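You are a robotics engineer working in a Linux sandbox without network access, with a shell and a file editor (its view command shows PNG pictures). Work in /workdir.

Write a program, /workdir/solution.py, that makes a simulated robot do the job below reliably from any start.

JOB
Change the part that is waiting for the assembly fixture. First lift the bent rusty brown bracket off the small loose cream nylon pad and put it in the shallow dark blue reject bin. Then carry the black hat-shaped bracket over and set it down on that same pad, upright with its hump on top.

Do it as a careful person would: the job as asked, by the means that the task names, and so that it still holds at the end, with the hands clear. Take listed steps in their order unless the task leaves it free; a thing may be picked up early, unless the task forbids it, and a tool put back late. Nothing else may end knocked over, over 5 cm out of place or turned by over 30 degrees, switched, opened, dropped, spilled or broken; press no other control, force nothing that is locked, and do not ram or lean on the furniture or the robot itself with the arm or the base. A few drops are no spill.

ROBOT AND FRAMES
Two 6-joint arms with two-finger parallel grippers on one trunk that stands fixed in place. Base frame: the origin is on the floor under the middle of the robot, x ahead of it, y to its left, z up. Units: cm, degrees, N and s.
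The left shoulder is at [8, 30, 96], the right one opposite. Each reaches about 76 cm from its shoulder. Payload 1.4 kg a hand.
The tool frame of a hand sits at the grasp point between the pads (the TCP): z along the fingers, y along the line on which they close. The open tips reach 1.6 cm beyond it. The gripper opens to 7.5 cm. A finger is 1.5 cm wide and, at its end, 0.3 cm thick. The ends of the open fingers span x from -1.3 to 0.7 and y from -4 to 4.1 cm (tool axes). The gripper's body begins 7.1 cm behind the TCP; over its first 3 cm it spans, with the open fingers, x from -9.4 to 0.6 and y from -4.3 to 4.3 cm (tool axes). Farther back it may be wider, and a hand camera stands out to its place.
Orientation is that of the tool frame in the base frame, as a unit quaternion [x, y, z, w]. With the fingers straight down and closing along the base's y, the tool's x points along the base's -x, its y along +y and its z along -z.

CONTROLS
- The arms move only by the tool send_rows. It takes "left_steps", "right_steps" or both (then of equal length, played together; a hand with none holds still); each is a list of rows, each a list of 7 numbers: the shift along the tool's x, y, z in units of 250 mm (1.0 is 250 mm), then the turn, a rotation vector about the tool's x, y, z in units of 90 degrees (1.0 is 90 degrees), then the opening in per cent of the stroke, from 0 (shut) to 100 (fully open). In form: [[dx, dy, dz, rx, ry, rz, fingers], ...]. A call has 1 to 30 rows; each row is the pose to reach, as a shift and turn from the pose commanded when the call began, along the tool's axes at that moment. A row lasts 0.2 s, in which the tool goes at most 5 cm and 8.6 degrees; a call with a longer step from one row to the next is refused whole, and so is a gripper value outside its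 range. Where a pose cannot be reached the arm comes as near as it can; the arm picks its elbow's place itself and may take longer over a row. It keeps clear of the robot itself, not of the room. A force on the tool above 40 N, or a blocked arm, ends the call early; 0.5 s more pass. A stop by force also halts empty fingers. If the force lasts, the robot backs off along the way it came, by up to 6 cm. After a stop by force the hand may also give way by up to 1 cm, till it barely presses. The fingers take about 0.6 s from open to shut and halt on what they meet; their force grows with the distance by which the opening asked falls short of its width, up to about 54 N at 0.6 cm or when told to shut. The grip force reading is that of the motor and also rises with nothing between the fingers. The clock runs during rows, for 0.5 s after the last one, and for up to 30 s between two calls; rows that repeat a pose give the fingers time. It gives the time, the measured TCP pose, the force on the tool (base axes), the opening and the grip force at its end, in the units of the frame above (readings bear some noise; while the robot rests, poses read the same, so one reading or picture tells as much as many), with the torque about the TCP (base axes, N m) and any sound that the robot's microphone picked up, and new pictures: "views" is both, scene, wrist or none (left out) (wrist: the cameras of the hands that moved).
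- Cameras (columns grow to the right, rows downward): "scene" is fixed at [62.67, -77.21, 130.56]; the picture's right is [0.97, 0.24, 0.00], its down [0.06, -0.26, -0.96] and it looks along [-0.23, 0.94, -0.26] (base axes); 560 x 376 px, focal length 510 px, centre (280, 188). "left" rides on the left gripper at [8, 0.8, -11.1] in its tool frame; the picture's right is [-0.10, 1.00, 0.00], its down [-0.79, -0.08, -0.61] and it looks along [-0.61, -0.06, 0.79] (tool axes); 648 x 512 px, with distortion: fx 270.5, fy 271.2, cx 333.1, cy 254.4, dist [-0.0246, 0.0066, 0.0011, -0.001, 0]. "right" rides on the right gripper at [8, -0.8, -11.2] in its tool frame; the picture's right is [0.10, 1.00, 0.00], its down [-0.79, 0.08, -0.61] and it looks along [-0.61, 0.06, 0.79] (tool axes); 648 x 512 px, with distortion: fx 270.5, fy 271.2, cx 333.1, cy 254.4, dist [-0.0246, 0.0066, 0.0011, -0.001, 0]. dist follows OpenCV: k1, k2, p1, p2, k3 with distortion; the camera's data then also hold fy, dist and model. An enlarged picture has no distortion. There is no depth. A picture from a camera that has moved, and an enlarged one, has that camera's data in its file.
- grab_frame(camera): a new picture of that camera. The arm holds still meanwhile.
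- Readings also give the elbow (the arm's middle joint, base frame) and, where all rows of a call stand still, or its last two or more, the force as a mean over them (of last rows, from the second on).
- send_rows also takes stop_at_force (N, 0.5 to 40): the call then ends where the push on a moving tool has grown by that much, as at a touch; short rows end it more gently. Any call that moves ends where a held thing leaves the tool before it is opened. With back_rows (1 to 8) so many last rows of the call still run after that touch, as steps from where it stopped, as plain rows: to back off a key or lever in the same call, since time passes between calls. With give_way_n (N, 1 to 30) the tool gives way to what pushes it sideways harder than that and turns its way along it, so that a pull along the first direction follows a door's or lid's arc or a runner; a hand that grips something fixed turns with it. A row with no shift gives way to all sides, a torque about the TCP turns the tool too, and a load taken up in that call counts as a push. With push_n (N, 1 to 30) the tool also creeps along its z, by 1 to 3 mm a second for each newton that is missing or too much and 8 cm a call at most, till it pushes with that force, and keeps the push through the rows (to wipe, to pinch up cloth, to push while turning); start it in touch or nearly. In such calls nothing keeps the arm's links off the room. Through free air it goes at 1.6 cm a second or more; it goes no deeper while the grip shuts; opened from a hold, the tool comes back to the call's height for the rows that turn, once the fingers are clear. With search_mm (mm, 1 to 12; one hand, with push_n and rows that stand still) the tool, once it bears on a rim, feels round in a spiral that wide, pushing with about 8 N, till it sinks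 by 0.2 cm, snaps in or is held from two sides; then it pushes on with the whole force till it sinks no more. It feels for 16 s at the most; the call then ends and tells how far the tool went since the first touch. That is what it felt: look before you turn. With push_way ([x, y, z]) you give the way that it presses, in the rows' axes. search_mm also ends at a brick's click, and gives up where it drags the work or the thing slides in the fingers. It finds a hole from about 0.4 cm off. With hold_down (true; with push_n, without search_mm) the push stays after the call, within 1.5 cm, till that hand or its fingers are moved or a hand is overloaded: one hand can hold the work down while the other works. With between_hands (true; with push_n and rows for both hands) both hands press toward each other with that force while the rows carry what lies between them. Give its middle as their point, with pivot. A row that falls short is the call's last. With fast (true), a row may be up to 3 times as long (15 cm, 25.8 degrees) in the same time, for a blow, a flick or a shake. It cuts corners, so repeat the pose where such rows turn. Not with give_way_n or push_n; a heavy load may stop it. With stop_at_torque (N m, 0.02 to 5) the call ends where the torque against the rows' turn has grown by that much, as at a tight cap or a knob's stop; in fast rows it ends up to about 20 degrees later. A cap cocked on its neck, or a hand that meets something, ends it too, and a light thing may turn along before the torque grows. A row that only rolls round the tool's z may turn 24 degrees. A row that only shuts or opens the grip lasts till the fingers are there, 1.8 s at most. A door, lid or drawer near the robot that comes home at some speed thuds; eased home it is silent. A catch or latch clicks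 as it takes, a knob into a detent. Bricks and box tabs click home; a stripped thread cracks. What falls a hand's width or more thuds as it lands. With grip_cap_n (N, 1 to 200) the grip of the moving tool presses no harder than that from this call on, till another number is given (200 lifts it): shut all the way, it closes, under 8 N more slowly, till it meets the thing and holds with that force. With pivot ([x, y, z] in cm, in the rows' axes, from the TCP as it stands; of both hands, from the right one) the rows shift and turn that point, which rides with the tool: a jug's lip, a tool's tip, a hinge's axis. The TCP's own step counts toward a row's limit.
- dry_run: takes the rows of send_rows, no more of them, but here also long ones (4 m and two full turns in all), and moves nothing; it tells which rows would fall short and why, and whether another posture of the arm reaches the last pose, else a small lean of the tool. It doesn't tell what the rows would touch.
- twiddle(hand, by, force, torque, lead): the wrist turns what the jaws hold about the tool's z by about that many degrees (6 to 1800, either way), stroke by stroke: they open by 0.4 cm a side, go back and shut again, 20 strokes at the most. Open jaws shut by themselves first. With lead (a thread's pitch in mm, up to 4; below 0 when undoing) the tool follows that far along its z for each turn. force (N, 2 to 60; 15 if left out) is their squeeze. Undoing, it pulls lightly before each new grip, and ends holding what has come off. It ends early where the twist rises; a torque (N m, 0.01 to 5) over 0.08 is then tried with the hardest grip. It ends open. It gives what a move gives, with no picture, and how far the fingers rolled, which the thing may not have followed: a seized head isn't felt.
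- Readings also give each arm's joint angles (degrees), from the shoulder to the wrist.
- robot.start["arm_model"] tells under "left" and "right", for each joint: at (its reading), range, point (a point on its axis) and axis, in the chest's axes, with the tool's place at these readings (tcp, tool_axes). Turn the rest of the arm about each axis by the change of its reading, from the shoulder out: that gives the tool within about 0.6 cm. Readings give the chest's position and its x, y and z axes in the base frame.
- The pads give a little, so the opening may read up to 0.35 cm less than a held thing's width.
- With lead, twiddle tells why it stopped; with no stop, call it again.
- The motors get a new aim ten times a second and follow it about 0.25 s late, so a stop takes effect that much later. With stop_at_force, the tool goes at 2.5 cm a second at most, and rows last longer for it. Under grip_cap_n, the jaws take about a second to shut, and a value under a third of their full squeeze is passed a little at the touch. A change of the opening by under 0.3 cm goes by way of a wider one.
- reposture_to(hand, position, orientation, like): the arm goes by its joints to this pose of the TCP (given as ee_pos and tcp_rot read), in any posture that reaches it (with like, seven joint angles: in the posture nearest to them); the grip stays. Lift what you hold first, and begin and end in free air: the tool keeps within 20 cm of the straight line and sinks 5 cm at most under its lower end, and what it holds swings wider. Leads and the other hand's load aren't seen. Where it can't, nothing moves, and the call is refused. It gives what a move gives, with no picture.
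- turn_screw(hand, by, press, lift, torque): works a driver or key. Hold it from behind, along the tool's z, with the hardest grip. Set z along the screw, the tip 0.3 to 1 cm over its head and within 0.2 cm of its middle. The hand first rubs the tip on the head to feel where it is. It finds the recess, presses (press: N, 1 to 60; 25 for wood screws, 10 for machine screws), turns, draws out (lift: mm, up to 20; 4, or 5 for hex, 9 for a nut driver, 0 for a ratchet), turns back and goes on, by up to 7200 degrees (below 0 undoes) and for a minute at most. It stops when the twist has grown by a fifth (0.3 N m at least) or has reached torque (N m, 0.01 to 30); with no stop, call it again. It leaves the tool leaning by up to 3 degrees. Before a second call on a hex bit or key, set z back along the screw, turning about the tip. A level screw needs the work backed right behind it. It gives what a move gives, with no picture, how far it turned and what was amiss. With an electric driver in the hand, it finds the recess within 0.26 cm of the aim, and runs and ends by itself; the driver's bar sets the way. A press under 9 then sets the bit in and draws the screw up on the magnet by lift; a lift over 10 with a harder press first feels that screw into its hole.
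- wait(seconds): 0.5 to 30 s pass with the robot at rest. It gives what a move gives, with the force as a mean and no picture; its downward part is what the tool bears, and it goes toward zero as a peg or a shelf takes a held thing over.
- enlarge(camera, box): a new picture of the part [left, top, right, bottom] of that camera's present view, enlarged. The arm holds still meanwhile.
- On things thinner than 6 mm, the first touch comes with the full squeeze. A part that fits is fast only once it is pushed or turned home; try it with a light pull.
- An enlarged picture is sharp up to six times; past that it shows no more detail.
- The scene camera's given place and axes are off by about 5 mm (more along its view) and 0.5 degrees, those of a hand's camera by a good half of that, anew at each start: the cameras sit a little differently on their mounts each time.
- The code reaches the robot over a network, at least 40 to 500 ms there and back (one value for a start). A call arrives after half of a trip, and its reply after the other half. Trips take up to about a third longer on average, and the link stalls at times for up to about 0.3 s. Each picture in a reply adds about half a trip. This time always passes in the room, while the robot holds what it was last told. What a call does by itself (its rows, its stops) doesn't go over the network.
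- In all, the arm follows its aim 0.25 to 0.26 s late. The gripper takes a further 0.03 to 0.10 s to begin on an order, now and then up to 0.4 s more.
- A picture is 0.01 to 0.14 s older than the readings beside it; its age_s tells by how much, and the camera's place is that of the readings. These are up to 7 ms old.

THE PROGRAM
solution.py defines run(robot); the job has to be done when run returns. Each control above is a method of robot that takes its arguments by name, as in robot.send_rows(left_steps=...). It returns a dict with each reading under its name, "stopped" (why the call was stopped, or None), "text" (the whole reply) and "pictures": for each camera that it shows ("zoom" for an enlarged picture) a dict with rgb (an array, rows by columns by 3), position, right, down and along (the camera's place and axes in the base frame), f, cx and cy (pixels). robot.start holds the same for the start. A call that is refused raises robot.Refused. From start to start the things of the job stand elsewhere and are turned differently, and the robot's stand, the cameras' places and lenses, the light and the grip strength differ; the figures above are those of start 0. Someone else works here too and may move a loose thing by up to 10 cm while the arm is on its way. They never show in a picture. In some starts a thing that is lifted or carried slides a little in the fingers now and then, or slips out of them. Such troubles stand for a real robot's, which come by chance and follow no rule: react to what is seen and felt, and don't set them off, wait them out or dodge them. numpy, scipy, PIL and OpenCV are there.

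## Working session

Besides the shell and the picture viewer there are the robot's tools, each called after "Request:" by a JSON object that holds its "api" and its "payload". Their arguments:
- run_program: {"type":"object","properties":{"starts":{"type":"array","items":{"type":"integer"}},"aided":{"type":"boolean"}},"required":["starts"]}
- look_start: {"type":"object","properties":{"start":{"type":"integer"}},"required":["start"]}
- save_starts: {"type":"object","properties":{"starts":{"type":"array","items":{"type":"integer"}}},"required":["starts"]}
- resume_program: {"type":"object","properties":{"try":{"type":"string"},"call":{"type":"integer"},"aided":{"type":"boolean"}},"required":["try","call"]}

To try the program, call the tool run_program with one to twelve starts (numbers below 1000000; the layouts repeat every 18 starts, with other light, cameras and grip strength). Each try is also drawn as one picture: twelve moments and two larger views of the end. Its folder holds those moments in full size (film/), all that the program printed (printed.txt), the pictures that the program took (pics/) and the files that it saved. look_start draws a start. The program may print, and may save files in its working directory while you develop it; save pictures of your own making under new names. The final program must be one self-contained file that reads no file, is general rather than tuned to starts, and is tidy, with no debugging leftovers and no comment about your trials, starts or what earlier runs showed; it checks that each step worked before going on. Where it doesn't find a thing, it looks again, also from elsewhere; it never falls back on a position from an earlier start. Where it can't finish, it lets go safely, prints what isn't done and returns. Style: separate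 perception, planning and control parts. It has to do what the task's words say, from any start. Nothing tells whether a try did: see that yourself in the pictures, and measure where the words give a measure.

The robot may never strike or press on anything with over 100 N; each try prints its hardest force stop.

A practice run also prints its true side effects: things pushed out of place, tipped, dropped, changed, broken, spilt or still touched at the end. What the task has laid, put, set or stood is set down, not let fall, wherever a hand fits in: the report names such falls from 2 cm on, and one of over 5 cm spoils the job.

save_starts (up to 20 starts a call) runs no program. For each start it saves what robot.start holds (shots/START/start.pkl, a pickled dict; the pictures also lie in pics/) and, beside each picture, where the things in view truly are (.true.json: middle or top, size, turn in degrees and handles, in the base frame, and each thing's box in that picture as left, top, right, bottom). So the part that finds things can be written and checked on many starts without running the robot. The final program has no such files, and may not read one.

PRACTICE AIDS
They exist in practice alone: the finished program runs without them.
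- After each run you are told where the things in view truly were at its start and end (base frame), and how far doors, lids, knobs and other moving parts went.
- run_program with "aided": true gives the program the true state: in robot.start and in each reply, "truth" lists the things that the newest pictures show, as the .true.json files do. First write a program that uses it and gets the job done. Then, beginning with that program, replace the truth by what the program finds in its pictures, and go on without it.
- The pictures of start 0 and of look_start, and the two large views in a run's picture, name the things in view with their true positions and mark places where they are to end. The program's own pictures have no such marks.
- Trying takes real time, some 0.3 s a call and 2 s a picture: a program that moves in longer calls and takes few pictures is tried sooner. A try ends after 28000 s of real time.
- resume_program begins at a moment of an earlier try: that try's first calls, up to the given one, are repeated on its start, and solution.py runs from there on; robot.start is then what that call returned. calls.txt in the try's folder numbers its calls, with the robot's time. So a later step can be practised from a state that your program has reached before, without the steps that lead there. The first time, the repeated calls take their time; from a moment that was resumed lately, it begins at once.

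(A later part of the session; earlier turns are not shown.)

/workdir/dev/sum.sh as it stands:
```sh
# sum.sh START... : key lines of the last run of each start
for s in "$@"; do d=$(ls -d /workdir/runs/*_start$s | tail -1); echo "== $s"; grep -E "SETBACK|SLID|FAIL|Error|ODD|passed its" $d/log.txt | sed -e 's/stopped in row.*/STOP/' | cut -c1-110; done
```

Request:
{"api": "run_program", "payload": {"starts": [2,4,7,10,11,12,13,14]}}

```text
start 2: the program ran to its end; ended at 135 s after 81 calls; force stops 0; side effects: none; picture: runs/015_start2/film.png
truly, at the start (base frame, cm): bent rusty bracket middle [63.0, -13.3, 91.9], turned -90.0 degrees; blue reject bin middle [52.7, 15.2, 95.0], turned -11.0 degrees; black hat bracket middle [50.6, -19.0, 91.1], turned 58.0 degrees; spare nylon rest pad middle [63.0, -13.5, 90.7], turned -90.0 degrees
truly, at the end (base frame, cm): blue reject bin middle [52.7, 15.2, 95.0], turned -11.0 degrees; black hat bracket middle [62.8, -13.4, 92.5], turned 37.0 degrees; spare nylon rest pad middle [62.9, -13.5, 90.7], turned -90.0 degrees
truly, parts that move: front left clamp arm turns from 0 (shut) to 115 (open) degrees: 115 at the start, 115 to 115 on the way, 115 at the end
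Looking again: the rusty bracket did not come over its place.
Done: the rusty bracket is in the reject bin and the hat bracket stands on the pad.

start 4: the program ran to its end; ended at 384 s after 227 calls; force stops 0; side effects: none; picture: runs/015_start4/film.png
truly, at the start (base frame, cm): bent rusty bracket middle [58.0, -5.0, 91.9], turned -90.0 degrees; blue reject bin middle [49.2, 24.0, 95.0], turned 167.0 degrees; black hat bracket middle [51.0, -32.8, 91.1], turned -68.0 degrees; spare nylon rest pad middle [58.0, -5.2, 90.7], turned -90.0 degrees
truly, at the end (base frame, cm): bent rusty bracket middle [45.0, 25.0, 91.5], turned -101.0 degrees; blue reject bin middle [49.2, 24.0, 95.0], turned 167.0 degrees; black hat bracket middle [57.9, -6.2, 92.5], turned 19.0 degrees; spare nylon rest pad middle [57.9, -6.0, 90.7], turned -91.0 degrees
truly, parts that move: front left clamp arm turns from 0 (shut) to 115 (open) degrees: 115 at the start, 115 to 115 on the way, 115 at the end; main switch turns from 0 (shut) to 90 (open) degrees: 90 at the start, 90 to 90 on the way, 90 at the end; fixture clamp switch turns from 0 (shut) to 90 (open) degrees: 0 at the start, 0 to 0 on the way, 0 at the end
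Looking again: the rusty bracket has left the fingers.
Looking again: the rusty bracket has left the fingers.
Looking again: the left hand has met something.
Looking again: the rusty bracket has left the fingers.
Looking again: the right hand has met something.
Done: the rusty bracket is in the reject bin and the hat bracket stands on the pad.

start 7: the program ran to its end; ended at 242 s after 128 calls; force stops 0; side effects: none; picture: runs/015_start7/film.png
truly, at the start (base frame, cm): bent rusty bracket middle [58.0, -9.5, 91.9], turned -90.0 degrees; blue reject bin middle [51.8, 15.2, 95.0], turned -132.0 degrees; black hat bracket middle [50.6, -31.3, 91.1], turned -157.0 degrees; spare nylon rest pad middle [58.0, -9.7, 90.7], turned -90.0 degrees
truly, at the end (base frame, cm): bent rusty bracket middle [46.6, 16.1, 91.5], turned -40.0 degrees; blue reject bin middle [51.8, 15.2, 95.0], turned -131.0 degrees; black hat bracket middle [57.9, -9.8, 92.5], turned -140.0 degrees; spare nylon rest pad middle [57.8, -9.8, 90.7], turned -90.0 degrees
truly, parts that move: front right clamp arm turns from 0 (shut) to 115 (open) degrees: 115 at the start, 115 to 115 on the way, 115 at the end
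Looking again: the left hand has met something.
Looking again: the right hand has met something.
Looking again: the right hand has met something.
Done: the rusty bracket is in the reject bin and the hat bracket stands on the pad.

start 10: the program ran to its end; ended at 232 s after 147 calls; force stops 0; side effects: none; picture: runs/015_start10/film.png
truly, at the start (base frame, cm): bent rusty bracket middle [53.0, 9.4, 91.9], turned -90.0 degrees; blue reject bin middle [45.8, 34.4, 95.0], turned -7.0 degrees; black hat bracket middle [41.1, -3.8, 91.1], turned -79.0 degrees; spare nylon rest pad middle [53.0, 9.2, 90.7], turned -90.0 degrees; fixture clamp switch middle [63.3, -49.0, 98.8], turned to 0.0 degrees (shut 0.0, open 90.0)
truly, at the end (base frame, cm): bent rusty bracket middle [45.2, 41.4, 91.5], turned -7.0 degrees; blue reject bin middle [45.8, 34.4, 95.0], turned -7.0 degrees; black hat bracket middle [52.9, 9.4, 92.5], turned 32.0 degrees; spare nylon rest pad middle [52.8, 9.3, 90.7], turned -90.0 degrees; fixture clamp switch middle [63.3, -49.0, 98.8], turned to 0.0 degrees (shut 0.0, open 90.0)
truly, parts that move: fixture clamp switch turns from 0 (shut) to 90 (open) degrees: 0 at the start, 0 to 0 on the way, 0 at the end; front left clamp arm turns from 0 (shut) to 115 (open) degrees: 115 at the start, 115 to 115 on the way, 115 at the end
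Looking again: the left hand has met something.
Looking again: the bin has moved.
Looking again: the bin has moved.
Looking again: the bin has moved.
Looking again: the bin has moved.
Looking again: the bin has moved.
Done: the rusty bracket is in the reject bin and the hat bracket stands on the pad.

start 11: the program ran to its end; ended at 336 s after 162 calls; force stops 0; side effects: none; picture: runs/015_start11/film.png
truly, at the start (base frame, cm): bent rusty bracket middle [58.0, 0.3, 91.9], turned -90.0 degrees; blue reject bin middle [46.7, 33.6, 95.0], turned 3.0 degrees; black hat bracket middle [48.3, -14.0, 91.1], turned -62.0 degrees; spare nylon rest pad middle [58.0, 0.1, 90.7], turned -90.0 degrees
truly, at the end (base frame, cm): bent rusty bracket middle [48.3, 31.7, 91.5], turned -68.0 degrees; blue reject bin middle [46.7, 33.6, 95.0], turned 3.0 degrees; black hat bracket middle [58.0, 0.6, 92.5], turned -40.0 degrees; spare nylon rest pad middle [57.9, 0.5, 90.7], turned -90.0 degrees
truly, parts that move: fixture clamp switch turns from 0 (shut) to 90 (open) degrees: 0 at the start, 0 to 0 on the way, 0 at the end; main switch turns from 0 (shut) to 90 (open) degrees: 90 at the start, 90 to 90 on the way, 90 at the end; gun test button slides from 0 (shut) to 4 (open) mm: -0 at the start, -0 to -0 on the way, -0 at the end; far clamp switch turns from 0 (shut) to 90 (open) degrees: 90 at the start, 90 to 90 on the way, 90 at the end; front right clamp arm turns from 0 (shut) to 115 (open) degrees: 115 at the start, 115 to 115 on the way, 115 at the end; reset button slides from 0 (shut) to 4 (open) mm: -0 at the start, -0 to -0 on the way, -0 at the end; front left clamp arm turns from 0 (shut) to 115 (open) degrees: 115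 at the start, 115 to 115 on the way, 115 at the end
Looking again: the rusty bracket has left the fingers.
Looking again: the right hand has met something.
Done: the rusty bracket is in the reject bin and the hat bracket stands on the pad.

start 12: the program ran to its end; ended at 157 s after 99 calls; force stops 0; side effects: none; picture: runs/015_start12/film.png
truly, at the start (base frame, cm): bent rusty bracket middle [53.0, -21.1, 91.9], turned -90.0 degrees; blue reject bin middle [46.7, 8.5, 95.0], turned 8.0 degrees; black hat bracket middle [42.3, -43.7, 91.1], turned -27.0 degrees; spare nylon rest pad middle [53.0, -21.3, 90.7], turned -90.0 degrees; fixture clamp switch middle [63.3, -49.0, 98.8], turned to 0.0 degrees (shut 0.0, open 90.0); gun test button middle [63.3, -59.0, 98.3], slid to -0.0 (shut 0.0, open 0.4)
truly, at the end (base frame, cm): blue reject bin middle [46.7, 8.5, 95.0], turned 8.0 degrees; black hat bracket middle [53.2, -21.1, 92.5], turned -20.0 degrees; spare nylon rest pad middle [52.9, -21.4, 90.7], turned -90.0 degrees; fixture clamp switch middle [63.3, -49.0, 98.8], turned to 0.0 degrees (shut 0.0, open 90.0)
truly, parts that move: fixture clamp switch turns from 0 (shut) to 90 (open) degrees: 0 at the start, 0 to 0 on the way, 0 at the end; gun test button slides from 0 (shut) to 4 (open) mm: -0 at the start, -0 to -0 on the way, -0 at the end; air valve lever turns from 0 (shut) to 90 (open) degrees: 90 at the start, 90 to 90 on the way, 90 at the end; gauge needle turns from -135 (shut) to 135 (open) degrees: 27.1 at the start, 27.1 to 27.1 on the way, 27.1 at the end; reset button slides from 0 (shut) to 4 (open) mm: -0 at the start, -0 to -0 on the way, -0 at the end; front right clamp arm turns from 0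 (shut) to 115 (open) degrees: 115 at the start, 115 to 115 on the way, 115 at the end; main switch turns from 0 (shut) to 90 (open) degrees: 90 at the start, 90 to 90 on the way, 90 at the end; far clamp switch turns from 0 (shut) to 90 (open) degrees: 90 at the start, 90 to 90 on the way, 90 at the end
Done: the rusty bracket is in the reject bin and the hat bracket stands on the pad.

start 13: the program ran to its end; ended at 726 s after 441 calls; force stops 0; side effects: none; picture: runs/015_start13/film.png
truly, at the start (base frame, cm): bent rusty bracket middle [63.0, -7.7, 91.9], turned -90.0 degrees; blue reject bin middle [52.9, 30.2, 95.0], turned 16.0 degrees; black hat bracket middle [52.2, -9.5, 91.1], turned -53.0 degrees; spare nylon rest pad middle [63.0, -7.9, 90.7], turned -90.0 degrees
truly, at the end (base frame, cm): bent rusty bracket middle [56.6, 23.5, 91.5], turned -146.0 degrees; blue reject bin middle [52.9, 30.2, 95.0], turned 16.0 degrees; black hat bracket middle [62.5, -8.6, 92.5], turned 32.0 degrees; spare nylon rest pad middle [62.9, -8.1, 90.7], turned -90.0 degrees
truly, parts that move: front left clamp arm turns from 0 (shut) to 115 (open) degrees: 115 at the start, 115 to 115 on the way, 115 at the end; fixture clamp switch turns from 0 (shut) to 90 (open) degrees: 0 at the start, 0 to 0 on the way, 0 at the end; main switch turns from 0 (shut) to 90 (open) degrees: 90 at the start, 90 to 90 on the way, 90 at the end; gun test button slides from 0 (shut) to 4 (open) mm: -0 at the start, -0 to -0 on the way, -0 at the end; far clamp switch turns from 0 (shut) to 90 (open) degrees: 90 at the start, 90 to 90 on the way, 90 at the end; front right clamp arm turns from 0 (shut) to 115 (open) degrees: 115 at the start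, 115 to 115 on the way, 115 at the end; reset button slides from 0 (shut) to 4 (open) mm: -0 at the start, -0 to -0 on the way, -0 at the end; emergency stop button slides from 0 (shut) to 8 (open) mm: 0 at the start, 0 to 0 on the way, 0 at the end
Looking again: the right hand did not get through (it fell short).
Looking again: the right hand did not get through (it fell short).
Looking again: the right hand did not get through (it fell short).
Looking again: the right hand did not get through (it fell short).
Looking again: the right hand did not get through (it fell short).
Looking again: the right hand did not get through (it fell short).
Looking again: the right hand did not get through (it fell short).
Done: the rusty bracket is in the reject bin and the hat bracket stands on the pad.

start 14: the program ran to its end; ended at 142 s after 65 calls; force stops 0; side effects: none; picture: runs/015_start14/film.png
truly, at the start (base frame, cm): bent rusty bracket middle [53.0, 5.0, 91.9], turned -90.0 degrees; blue reject bin middle [46.8, 42.8, 95.0], turned -169.0 degrees; black hat bracket middle [42.7, -10.8, 91.1], turned 177.0 degrees; spare nylon rest pad middle [53.0, 4.8, 90.7], turned -90.0 degrees
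truly, at the end (base frame, cm): bent rusty bracket middle [46.9, 48.8, 91.5], turned 10.0 degrees; blue reject bin middle [46.8, 42.8, 95.0], turned -169.0 degrees; black hat bracket middle [53.1, 5.1, 92.5], turned -147.0 degrees; spare nylon rest pad middle [53.0, 4.8, 90.7], turned -90.0 degrees
truly, parts that move: front left clamp arm turns from 0 (shut) to 115 (open) degrees: 115 at the start, 115 to 115 on the way, 115 at the end
Done: the rusty bracket is in the reject bin and the hat bracket stands on the pad.
```

```bash
cd /workdir; sh dev/sum.sh 2 4 7 10 11 12 13 14
```

```text
== 2
[29 49s]    align r SLID drift [-0.7  1.3 -0.3] twist [-6.  0.  2.]
[37 60s]    align r SLID drift [-0.7  1.  -0.9] twist [-2. -1. -3.]
[37 60s] SETBACK the rusty bracket did not come over its place
== 4
[25 40s]    align l SLID drift [-1.1 -1.9  1. ] twist [1. 3. 1.]
[38 58s] SETBACK the rusty bracket has left the fingers
[48 76s]    align l SLID drift [-1.5 -1.5  1.1] twist [1. 3. 2.]
[51 80s]    align l SLID drift [-1.5 -1.5  1. ] twist [1. 3. 2.]
[54 84s]    align l SLID drift [-1.5 -1.5  1. ] twist [1. 3. 2.]
[56 89s] SETBACK the rusty bracket has left the fingers
[66 108s]    align l SLID drift [-1.5 -1.5  1.1] twist [1. 2. 2.]
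[69 112s]    align l SLID drift [-1.5 -1.5  0.9] twist [1. 2. 2.]
[71 115s] SETBACK the left hand has met something
[82 146s]    align r SLID drift [0.  0.  1.7] twist [-1. -1.  1.]
[94 163s] SETBACK the rusty bracket has left the fingers
[107 189s]    align r SLID drift [-1.8 -1.   1.6] twist [ 0. -1.  1.]
[111 194s]    align r SLID drift [-1.8 -1.   1.6] twist [ 0. -1.  1.]
[118 204s] SLIDE [ 0.22 -0.08  0.38] [ 5.  1. -3.] s0.90 gap 6.35 tip [ 0.57 -0.34 -0.75]
[132 232s]    align l SLID drift [-1.5 -1.5  0.4] twist [-0. -4.  3.]
[179 315s] SETBACK the right hand has met something
[188 327s]    align r SLID drift [-1.8  0.4  0.2] twist [-2. -2. -3.]
[214 362s]    align r SLID drift [-1.8  0.3  1.9] twist [-1. -6. -3.]
== 7
[49 90s] SETBACK the left hand has met something
[99 193s] SETBACK the right hand has met something
[109 209s] SETBACK the right hand has met something
== 10
[35 54s] SETBACK the left hand has met something
[58 90s]    align l SLID drift [-0.1 -0.8  0.1] twist [1. 2. 1.]
[62 98s] SETBACK the bin has moved
[68 103s]    align l SLID drift [-0.1 -0.8  0. ] twist [2. 1. 1.]
[71 110s] SETBACK the bin has moved
[77 115s]    align l SLID drift [-0.1 -0.8  0.1] twist [1. 1. 1.]
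[80 122s] SETBACK the bin has moved
[86 126s]    align l SLID drift [-0.1 -0.8  0.1] twist [1. 1. 1.]
[89 134s] SETBACK the bin has moved
[95 138s]    align l SLID drift [-0.1 -0.8  0. ] twist [2. 1. 1.]
[98 146s] SETBACK the bin has moved
== 11
[29 43s] SETBACK the rusty bracket has left the fingers
[42 75s] SETBACK the right hand has met something
[89 196s] SLIDE [ 0.17 -0.02  0.41] [ 1. -0.  0.] s0.88 gap 4.48 tip [-0.01 -0.14  0.45]
[118 247s] SLIDE [ 0.11  0.01 -0.33] [-0.  0. -0.] s0.98 gap 4.34 tip [-0.29 -0.01 -0.64]
[121 253s]    align l SLID drift [-1.1 -0.4  0.2] twist [-8. -3.  5.]
[134 284s]    ODD {'left hand out of reach, approached as far as the arm can': 'row 4 (row 4: joint 4 at its e
== 12
== 13
[59 103s]    ODD {'left hand out of reach, approached as far as the arm can': 'row 1 (row 1: joint 4 at its en
[60 104s]    ODD {'left hand out of reach, approached as far as the arm can': 'row 4 (row 4: joint 4 at its en
[75 138s]    ODD {'right hand out of reach, approached as far as the arm can': 'row 4 (row 4: joint 4 at its e
[75 138s] SETBACK the right hand did not get through (it fell short)
[148 257s]    ODD {'right hand out of reach, approached as far as the arm can': 'row 2 (row 2: joint 4 at its 
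[148 257s] SETBACK the right hand did not get through (it fell short)
[157 274s]    ODD {'right hand out of reach, approached as far as the arm can': 'row 2 (row 2: joint 4 at its 
[157 274s] SETBACK the right hand did not get through (it fell short)
[228 394s]    ODD {'right hand out of reach, approached as far as the arm can': 'row 2 (row 2: joint 4 at its 
[228 394s] SETBACK the right hand did not get through (it fell short)
[237 411s]    ODD {'right hand out of reach, approached as far as the arm can': 'row 3 (row 3: joint 4 at its 
[237 411s] SETBACK the right hand did not get through (it fell short)
[314 530s]    ODD {'right hand out of reach, approached as far as the arm can': 'row 2 (row 2: joint 4 at its 
[314 530s] SETBACK the right hand did not get through (it fell short)
[323 548s]    ODD {'right hand out of reach, approached as far as the arm can': 'row 4 (row 4: joint 4 at its 
[323 548s] SETBACK the right hand did not get through (it fell short)
== 14
[45 99s]    align r SLID drift [ 0.7 -1.9 -1.7] twist [ 2.  5. -5.]
[48 104s]    align r SLID drift [ 0.7 -1.9 -1.6] twist [ 2.  4. -5.]
[55 117s]    align r SLID drift [ 0.7 -1.9 -2. ] twist [-0.  7. -4.]
```

```bash
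cd /workdir; ls; ls dev; wc -l dev/p*.py; cat dev/p6_control.py
```

```text
dev
pics
runs
shots
solution.py
start0
A.png
B.png
C.png
D.png
base.py
build.sh
cal.py
cal2.py
cal3.py
cal4.py
cal5.py
core.py
draw.py
ed.py
hooks.py
lg.sh
m0.png
m1.png
mont.py
names.py
p1_geometry.py
p2_fit.py
p3_search.py
p4_state.py
p5_plan.py
p6_control.py
p7_job.py
shapefit.py
show.py
sum.sh
t.png
t1.py
t10.py
t11.py
t2.py
t3.py
t4.py
t5.py
t6.py
t7.py
t8.py
t9.py
tile.py
tri.py
util.py
z.png
  227 dev/p1_geometry.py
  146 dev/p2_fit.py
  165 dev/p3_search.py
  219 dev/p4_state.py
  343 dev/p5_plan.py
  148 dev/p6_control.py
  279 dev/p7_job.py
 1527 total


# ======================================================================================
# Control
# ======================================================================================

TRAVEL_PACE, CAREFUL_PACE = (2.8, 6.0), (0.6, 3.0)
GUARD_FORCE, TOUCH_FORCE = 22, 12


class Setback(Exception):
    """A step went wrong; the job may go on after another look."""


class GiveUp(Exception):
    """The job cannot be finished."""


def paced(frames, pace):
    """A path cut into rows that start and end softly; pace is the most cm and degrees in a row."""
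    steps = [offset(a, b) for a, b in zip(frames, frames[1:])]
    effort = np.cumsum([0] + [np.max(np.linalg.norm(step.reshape(2, 3), axis=1) / pace) + 1e-6 for step in steps])
    eased = (1 - np.cos(np.linspace(0, np.pi, int(np.pi / 2 * effort[-1]) + 3)[1:])) / 2
    marks = np.minimum(np.interp(eased * effort[-1], effort, range(len(frames))), len(steps) - 1e-6)
    return [displaced(frames[int(mark)], steps[int(mark)] * (mark % 1)) for mark in marks]


class Hand:
    """One arm with its gripper and camera."""

    def __init__(self, robot, side, bench):
        self.robot, self.bench = robot, bench
        self.tool = Tool(robot.start, side)
        self.camera = HandCamera(robot, self.tool)
        self.arm = Arm(robot.start, self.tool)
        self.opening = STROKE

    def send(self, frames, **options):
        """Play tool poses as rows; gives the reason if the robot stopped early."""
        tool = self.tool
        steps = inverse(tool.reading) @ tool.as_read(np.array(frames))
        turns = Rotation.from_matrix(steps[:, :3, :3]).as_rotvec(degrees=True)
        rows = np.column_stack([steps[:, :3, 3] / 25, turns / 90, np.full(len(steps), 100 * self.opening / STROKE)])
        try:
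            reply = self.robot.send_rows(**{f"{tool.side}_steps": rows.tolist()}, **options)
        except self.robot.Refused as refusal:
            raise Setback(f"a move was refused ({refusal})") from None
        tool.read(reply)
        if tool.held and tool.gap < BRACKET_WIDTH - 1:
            lost, tool.held = tool.held, None
            self.bench.poses[lost] = self.bench.grounded(lost, tool.load, 45)
            self.bench.fallen.add(lost)
            raise Setback(f"the {lost.name} has left the fingers")
        return reply["stopped"]

    def follow(self, path, pace, **options):
        rows = paced([self.tool.frame, *path], pace)
        for first in range(0, len(rows), 30):
            stopped = self.send(rows[first:first + 30], **options)
            if stopped:
                return stopped
        return None

    def move(self, path, pace=TRAVEL_PACE):
        """Follow a path through free air."""
        if np.less(separation(self.tool.frame, path[-1]), (0.7, 3)).all():
            return
        stopped = self.follow(path, pace)
        if stopped or separation(self.tool.frame, path[-1])[0] > 3:
            raise Setback(f"the {self.tool.side} hand did not get through ({stopped or 'it fell short'})")

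    def travel(self, end):
        """Go to a pose over and round whatever is in the way."""
        legs = route(self.arm, self.bench, end, round(max(self.opening, self.tool.gap), 1))
        if legs is None:
            raise Setback(f"the {self.tool.side} hand has no clear way")
        for path in legs:
            self.move(path)

    def glide(self, end, force):
        return self.follow(leg(self.arm, self.tool.frame, end), CAREFUL_PACE, stop_at_force=force)

    def settle(self, end, tolerance=0.25):
        """Go slowly and straight to a pose, and make up for what the soft joints leave over."""
        end, stops = self.arm.within_reach(end), 0
        for share in (1.0, 0.8, 0.7, 0.7):
            start = self.tool.frame
            if np.less(separation(start, end), (tolerance, 2)).all():
                return
            stopped = self.glide(displaced(start, share * offset(start, end)), GUARD_FORCE)
            stuck = separation(self.tool.frame, end)[0] > max(separation(start, end)[0] - 0.2, 1.0)
            stops += bool(stopped) + 2 * stuck
            if stops > 1:
                self.arm.snags.append(end)
                raise Setback(f"the {self.tool.side} hand has met something")

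    def touch_down(self, end, press):
        """Lower the held thing to a pose and a little beyond; gives the height that it stays above the pose."""
        for _ in range(2):
            self.glide(raised(end, -press), TOUCH_FORCE)
            left = self.tool.frame[2, 3] - end[2, 3]
            if left < 0.3:
                break
        return left

    def lift(self, height):
        self.move(leg(self.arm, self.tool.frame, raised(self.tool.frame, height)), (1.0, 3.0))

    def seize(self, kind, grip):
        """Shut the fingers on a thing, which centres it between them, and check by their gap that they have it."""
        opening, self.opening = self.opening, 0.0
        self.bench.handled.add(kind)
        self.send([self.tool.frame] * 5)
        if not BRACKET_WIDTH - 0.6 < self.tool.gap < opening - 0.3:
            self.open(opening)
            raise Setback(f"the fingers did not close on the {kind.name}")
        miss = offset(inverse(grip), inverse(self.tool.frame) @ self.bench.poses.pop(kind))
        self.tool.held, self.tool.grip = kind, inverse(displaced(inverse(grip), miss * (1, 0, 1, 0, 1, 0)))

    def check_hold(self):
        """Take a close picture of the held thing, from which the camera measures how it sits."""
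        self.camera.zoom(self.tool.frame[:3, 3], 9)

    def let_go(self):
        """Open the fingers on a thing that has been set down."""
        kind = self.tool.held
        self.bench.poses[kind] = self.bench.grounded(kind, self.tool.load, 45)
        self.bench.fallen.discard(kind)
        self.open(release_opening(self.tool))

    def open(self, opening):
        self.tool.held, self.opening = None, opening
        for _ in range(3):
            self.send([self.tool.frame] * 3)
            if self.tool.gap > opening - 0.4:
                return
        raise Setback(f"the {self.tool.side} fingers did not open")

    def stand_by(self):
        """Draw back from the table's edge and rise above it."""
        home = home_pose(self.arm)
        back = shift(x=min(home[0, 3] - self.tool.frame[0, 3], 0)) @ self.tool.frame
        for station in (back, raised(back, home[2, 3] - back[2, 3]), home):
            self.move(leg(self.arm, self.tool.frame, station))

    def go_home(self):
        if separation(self.tool.frame, home_pose(self.arm))[0] > 3:
            self.travel(home_pose(self.arm))
```

```bash
cd /workdir; cat dev/p7_job.py; cat dev/hooks.py; cat dev/lg.sh dev/sum.sh
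```

```text
# ======================================================================================
# The job
# ======================================================================================

class Job:
    ATTEMPTS = 10

    def __init__(self, robot):
        self.bench = Bench()
        self.scene = Camera(robot, "scene")
        self.hands = [Hand(robot, side, self.bench) for side in SIDES]
        self.arms = [hand.arm for hand in self.hands]
        self.hand = self.hands[0]

    def use(self, hand):
        """Give the work to one hand; the other keeps out of its way."""
        if hand is not self.hand:
            self.hand.go_home()
        self.hand = hand
        return hand

    def note(self, kind, found, camera):
        """Enter where a thing was seen. A hand camera tells a slope less well than the scene camera."""
        propped = kind in (RUSTY, HAT) and level_distance(self.bench.poses.get(PAD, found.pose), found.pose) < 7
        self.bench.poses[kind] = self.bench.grounded(kind, found.pose, 5 if propped or camera is self.scene else 14)

    def look_from_above(self, point):
        """Bring a hand camera to where it sees a point of the table; False if none can get there."""
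        hands = [self.hand] if self.hand.tool.held else self.hands
        frames, costs = zip(*(viewpoint(hand.arm, self.bench, np.array([*point, TABLE_Z + 1.5])) for hand in hands))
        best = np.argmin(costs)
        if np.isfinite(costs[best]):
            self.use(hands[best]).travel(frames[best])
        return np.isfinite(costs[best])

    def locate(self, kind):
        """Find a thing, from one lookout after another; None stands for the scene camera.

        A doubtful sighting tells where to look next. A thing that was lost has to show in a hand camera.
        """
        bench, lost, hints = self.bench, kind in self.bench.poses, []
        lookouts = [bench.poses[kind][:2, 3], None, bench.poses[BIN][:2, 3]] if lost else [None]
        lookouts += [((bench.back or 56) - 10, y) for y in (-15, -38, 8, 30, -27, -3, 50)]
        while lookouts:
            point = lookouts.pop(0)
            if point is None and not self.hand.tool.held:
                self.hand.go_home()
            if point is not None and not self.look_from_above(point):
                continue
            camera = self.scene if point is None else self.hand.camera
            found = search(camera, bench, kind)
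            if found.support > kind.proof and not (lost and camera is self.scene):
                return self.note(kind, found, camera)
            if found.support > kind.proof - 0.25 and all(level_distance(found.pose, hint) > 4 for hint in hints):
                hints.append(found.pose)
                lookouts.insert(0 if point is None else 1, found.pose[:2, 3])
        raise GiveUp(f"no camera finds the {kind.name}")

    def survey(self):
        for hand in self.hands:
            hand.stand_by()
        self.locate(BIN)
        self.locate(RUSTY)
        self.bench.poses[PAD] = pad_under(self.bench.poses[RUSTY])
        self.bench.back = self.bench.poses[PAD][0, 3] + 3
        self.locate(HAT)

    def bin_has_moved(self):
        """Check with the scene camera whether the bin has left its place, and if so note the new one."""
        known = self.bench.poses[BIN]
        view = self.scene.zoom(known[:3, 3], 1.8 * BIN.shape.radius)
        found = track(view, BIN, known, 1.5, sway=1)
        if not shown(found, CLEAR):
            elsewhere = identify(view, BIN, known[:3, 3], BIN.rests)
            found = elsewhere if shown(elsewhere, found.support + 0.05) else found
        moved = shown(found, 0.45) and level_distance(found.pose, known) > 2
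        if moved:
            self.note(BIN, found, self.scene)
        return moved

    def glance(self, kind, reach):
        """Look with the hand camera where a thing should be."""
        camera, known = self.hand.camera, self.bench.poses[kind]
        view = camera.grab() if kind is BIN else camera.zoom((known[:3, 3] + self.hand.tool.frame[:3, 3]) / 2, 10)
        return track(view, kind, known, reach, camera.blockers() + self.bench.blockers(kind))

    def sight(self, kind, reach):
        """Bring the hand and a thing near it into agreement; False if its camera doesn't show the thing."""
        found = self.glance(kind, reach)
        frame = self.hand.tool.align(found.pose, self.bench.poses[kind]) if shown(found, CLEAR) else None
        if frame is not None:
            self.bench.poses[kind] = frame
        return frame is not None

    def pick(self, part, target):
        """Take a part up, looking at it anew at each stage of the way down."""
        hand, bench = self.hand, self.bench

        def look(reach):
            if not self.sight(part, reach) and view_room(bench, hand.tool.frame, bench.poses[part][:3, 3]) > 0.5:
                raise Setback(f"the {part.name} is not where it was")

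        def choose():
            grasp = choose_grasp(hand.arm, bench, part, target)
            if grasp is None:
                raise Setback(f"the {hand.tool.side} hand has no grasp on the {part.name}")
            hand.opening = grasp.opening
            return grasp.frame

        def above(height):
            return hand.arm.within_reach(backed_off(bench.poses[part] @ grip, height))

        def approach():
            if bench.in_bin(bench.poses[part]):
                hand.travel(raised(above(HOVER), BIN_HEIGHT - 2))
                self.sight(BIN, 3.5)
                hand.settle(above(HOVER), 0.5)
            else:
                hand.travel(above(HOVER))
            look(4.0)

        grip = choose()
        approach()
        grip = choose()
        if np.greater(separation(hand.tool.frame, above(HOVER)), (2.5, 20)).any():
            approach()
        hand.settle(above(HOVER - 1), 1.5)
        hand.settle(above(2.4), 0.5)
        look(2.0)
        hand.settle(above(2.4), 0.35)
        for _ in range(3):
            hand.settle(above(0), 0.2)
            look(1.5)
            along, across, up = np.abs(grasp_error(hand.tool.frame, above(0)))
            if along < 0.7 and across < 0.4 and up < 0.3:
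                hand.seize(part, grip)
                hand.lift(HOVER)
                hand.check_hold()
                return
            if max(along, across, up) > 1.2:
                break
        raise Setback(f"the fingers did not get round the {part.name}")

    def aim(self, target):
        goal = choose_goal(self.hand.arm, self.bench, target)
        if not np.isfinite(goal.costs):
            raise Setback(f"the {self.hand.tool.held.name} cannot be set down as it is held")
        return goal

    def tool_at(self, goal):
        return placed(self.bench, goal) @ self.hand.tool.grip

    def carry(self, target):
        """Bring the held part over its target, following that if it is moved; gives the goal there."""
        hand, base = self.hand, target.base
        height = BIN_HEIGHT + 3 if base is BIN else HOVER
        for _ in range(4):
            hand.travel(raised(self.tool_at(self.aim(target)), height))
            if base is None:
                hand.check_hold()
            elif not self.sight(base, 3.5):
                if base is PAD:
                    raise Setback("the pad is not where it was")
                if self.bin_has_moved():
                    continue
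            goal = self.aim(target)
            hover = hand.arm.within_reach(raised(self.tool_at(goal), height))
            if np.less(separation(hand.tool.frame, hover), (3.5, 25)).all():
                hand.settle(hover, 1.0)
                return goal
        raise Setback(f"the {hand.tool.held.name} did not come over its place")

    def place(self, target):
        """Set the held part down at a target, let go and check that it lies there."""
        hand, bench, part = self.hand, self.bench, self.hand.tool.held
        goal = self.carry(target)
        if goal.base is BIN:
            hand.settle(raised(self.tool_at(goal), 7), 0.7)
            if self.bin_has_moved():
                raise Setback("the bin has moved")
        hand.settle(raised(self.tool_at(goal), 2.0), 0.5)
        if goal.base is PAD:
            found = self.glance(PAD, 0.6)
            if found.seen > 0.15 and found.support < 0.3:
                raise Setback("the pad is not under the hat bracket")
            hand.settle(raised(self.tool_at(goal), 1.2), 0.3)
        elif view_room(bench, hand.tool.frame, hand.tool.load[:3, 3]) > 1.5:
            hand.check_hold()
        if hand.touch_down(self.tool_at(goal), 0.25 if goal.base is PAD else 0.6) > 1.0:
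            raise Setback(f"the {part.name} did not come down")
        hand.let_go()
        hand.lift(BIN_HEIGHT + 2 if goal.base is BIN else HOVER)
        found = self.glance(part, 2.5)
        if not shown(found, CLEAR) and self.look_from_above(bench.poses[part][:2, 3]):
            found = self.glance(part, 3.5)
        if not shown(found, CLEAR):
            raise Setback(f"the {part.name} does not show where it was set down")
        self.note(part, found, self.hand.camera)

    def recover(self, part):
        """After a setback: get the hand clear and see anew where things are."""
        hand = self.hand
        hand.lift(max(TABLE_Z + 14 - hand.tool.frame[2, 3], 0))
        self.bin_has_moved()
        if hand.tool.held is HAT:
            self.locate(PAD)
        elif hand.tool.held:
            hand.check_hold()
        else:
            hand.open(OPENING)
            self.locate(part)

    def arrived(self, part):
        if self.hand.tool.held:
            return False
        frame = self.bench.poses[part]
        if part is RUSTY:
            return self.bench.in_bin(frame)
        centred = level_distance(frame, self.bench.poses[PAD]) < 1.3
        return centred and tilt(frame) < 1 and lowest(HAT, frame) > TABLE_Z + 1

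    def advance(self, part, target):
        """Bring a part to its target, or to a stopover if that takes another hand or grasp; False if there's no way."""
        if self.hand.tool.held:
            self.place(plan_place(self.hand.arm, self.arms, self.bench, target))
            return True
        plan = plan_pick(self.arms, self.bench, part, target)
        if plan:
            index, first = plan
            self.use(self.hands[index])
            self.pick(part, first)
            self.place(first)
        return bool(plan)

    def bring(self, part, target):
        """Go on until a part has been set down at its target. One that has fallen is taken up again."""
        unsure = False
        for _ in range(self.ATTEMPTS):
            try:
                if unsure:
                    self.recover(part)
                if self.arrived(part) and part not in self.bench.fallen:
                    return
                advanced = self.advance(part, target)
                if unsure and not advanced:
                    break
                unsure = not advanced
            except Setback as setback:
                print(f"Looking again: {setback}.")
                unsure = True
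        if not self.arrived(part):
            raise GiveUp(f"the hands cannot get the {part.name} to its place")
        if part in self.bench.fallen:
            print(f"The {part.name} fell into its place and could not be taken up to be set down.")

    def withdraw(self):
        """Put down what a hand still holds, and get the hands clear."""
        try:
            if self.hand.tool.held:
                self.place(table_target(self.bench, self.hand.tool.held))
            self.hand.go_home()
        except Setback as setback:
            print(f"The hands may not be clear: {setback}.")


def run(robot):
    job = Job(robot)
    to_do = ["the rusty bracket is not in the reject bin", "the hat bracket is not on the pad"]
    try:
        job.survey()
        job.bring(RUSTY, bin_target())
        to_do.pop(0)
        job.bring(HAT, pad_target())
        print("Done: the rusty bracket is in the reject bin and the hat bracket stands on the pad.")
    except (GiveUp, Setback, robot.Refused) as reason:
        print(f"Not done: {' and '.join(to_do)} ({reason}).")
    job.withdraw()


# ---- development hooks ----
import pickle, time, traceback, os
np.set_printoptions(suppress=True, linewidth=200)
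_n=[0]; _t=[0]; _p=[0]
def _log(*a):
    with open('log.txt','a') as f: print(f'[{_n[0]} {_t[0]:.0f}s]',*a,file=f)
def _hl(T):
    e=Rotation.from_matrix((T@DOWN)[:3,:3]).as_euler('ZXY',degrees=True); return f'{T[:3,3].round(1)} h{e[0]:.0f} r{e[1]:.0f} l{-e[2]:.0f}'
def _ob(T):
    return 'None' if T is None else f'{T[:3,3].round(1)} y{np.degrees(np.arctan2(T[1,0],T[0,0])):.0f} t{tilt(T):.0f}'
class _Rec:
    def __init__(s,robot): s._r=robot; s.start=robot.start; s.Refused=robot.Refused
    def __getattr__(s,name):
        def call(**kw):
            _n[0]+=1; r=getattr(s._r,name)(**kw); _t[0]=r.get('t',_t[0]); s.last=r
            _p[0]+=len(r.get('pictures') or {})
            odd=[k for k in r if 'reach' in k or 'sound' in k or 'hear' in k]
            if odd: _log('   ODD',{k:r[k] for k in odd})
            return r
        return call
_send=Hand.send
def _s(self,frames,**o):
    try: return _send(self,frames,**o)
    finally:
        r=self.robot.last; e=offset(frames[-1],self.tool.frame)
        _log('    mv',self.tool.side[0],len(frames),_hl(frames[-1]),'err',e[:3].round(1),f'{np.linalg.norm(e[3:]):.0f} gap',self.tool.gap,'F',np.round(r.get(self.tool.side+'_wrist_force',0)),r.get('stopped') or '')
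Hand.send=_s
_depth=[0]
def _wrapfit(name):
    fn=globals()[name]
    def w(view,kind,guess,*a,**k):
        _depth[0]+=1
        try: f=fn(view,kind,guess,*a,**k)
        finally: _depth[0]-=1
        if not _depth[0]:
            d=offset(guess,f.pose) if name=='track' else None
            _log('  ',name,kind.name,_ob(f.pose),f's{f.support:.2f} v{f.seen:.2f}','' if d is None else f'd{d[:3].round(1)} {d[3:].round()}')
            with open('fits.pkl','ab') as fh:
                bl=[x for x in a if isinstance(x,list)]
                pickle.dump(dict(n=_n[0],p=_p[0],name=name,kind=kind.name,frame=view.frame,guess=guess,pose=f.pose,support=f.support,seen=f.seen,args=[x for x in a if not isinstance(x,list)],blockers=[(s.solids,p) for s,p in (bl[0] if bl else [])]),fh)
        return f
    globals()[name]=w
_wrapfit('track'); _wrapfit('identify')
_fo=finger_offset
def finger_offset(v,g):
    F=_fo(v,g); _log('   fingers',g,None if F is None else F[:3,3].round(2)); return F
_al=Tool.align
def _a(s,seen,known):
    r=_al(s,seen,known); _log('   align',s.side[0],'FAIL' if r is None else 'same' if np.allclose(r,known,atol=1e-3) else 'SLID','drift',s.drift[:3,3].round(1),'twist',offset(np.eye(4),s.twist)[3:].round()); return r
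Tool.align=_a
_cg=choose_grasp
def choose_grasp(arm,b,part,t):
    g=_cg(arm,b,part,t)
    if g: T=b.poses[part]@g.frame; _log('GRASP',part.name,arm.tool.side,_hl(T),f'op{g.opening} c{g.cost:.1f} sp{arm.spare(T):.1f} rm{hand_room(b,T,part,g.opening):.1f}')
    return g
_go=choose_goal
def choose_goal(arm,b,t):
    g=_go(arm,b,t)
    if g.poses is not None: P=placed(b,g); T=P@arm.tool.grip; _log('GOAL',g.base and g.base.name,_hl(T),_ob(P),f'c{g.costs:.1f} sp{arm.spare(T):.1f} rm{hand_room(b,T,arm.tool.held,release_opening(arm.tool)):.1f}')
    return g
def _si(s,m): Exception.__init__(s,m); _log('SETBACK',m)
Setback.__init__=_si
_rg=HandCamera.regauge
def _r(self,view):
    t=self.tool; g=t.grip; _rg(self,view); d=offset(inverse(g),inverse(t.grip))
    f=fit_edges(view,t.held.shape,inverse(t.grip),(1e-3,)*6,t.held.cue,[(finger_shape(t.gap,.12),np.eye(4))],.05)
    _log('SLIDE' if np.linalg.norm(d[:3])>.3 or np.linalg.norm(d[3:])>5 or g is t.grip else '   hold',d[:3].round(2),d[3:].round(),f's{f.support:.2f} gap',t.gap,'tip',apply(t.grip,[(0.6,0,1.6)])[0].round(2))
    with open('fits.pkl','ab') as fh: pickle.dump(dict(n=_n[0],p=_p[0],name='hold',kind=t.held.name,frame=view.frame,guess=inverse(g),pose=inverse(t.grip),support=f.support,seen=f.seen,args=[t.gap,t.frame],blockers=[(finger_shape(t.gap,.12).solids,np.eye(4))]),fh)
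HandCamera.regauge=_r
_run=run
def run(robot):
    try: _run(_Rec(robot)); _log('END')
    except Exception: _log(traceback.format_exc()); raise
# lg.sh START FROM TO : part of the log
d=$(ls -d /workdir/runs/*_start$1 | tail -1); grep -v "  fingers" $d/log.txt | awk -F'[[ ]' -v a=$2 -v b=$3 '$2>=a && $2<=b' | sed -e 's/stopped in row.*/STOP/' -e 's/  */ /g' -e 's/\[ /[/g' -e 's/ \]/]/g' -e 's/\.\([] ]\)/\1/g' -e 's/ bracket//' | cut -c1-130
# sum.sh START... : key lines of the last run of each start
for s in "$@"; do d=$(ls -d /workdir/runs/*_start$s | tail -1); echo "== $s"; grep -E "SETBACK|SLID|FAIL|Error|ODD|passed its" $d/log.txt | sed -e 's/stopped in row.*/STOP/' | cut -c1-110; done
```

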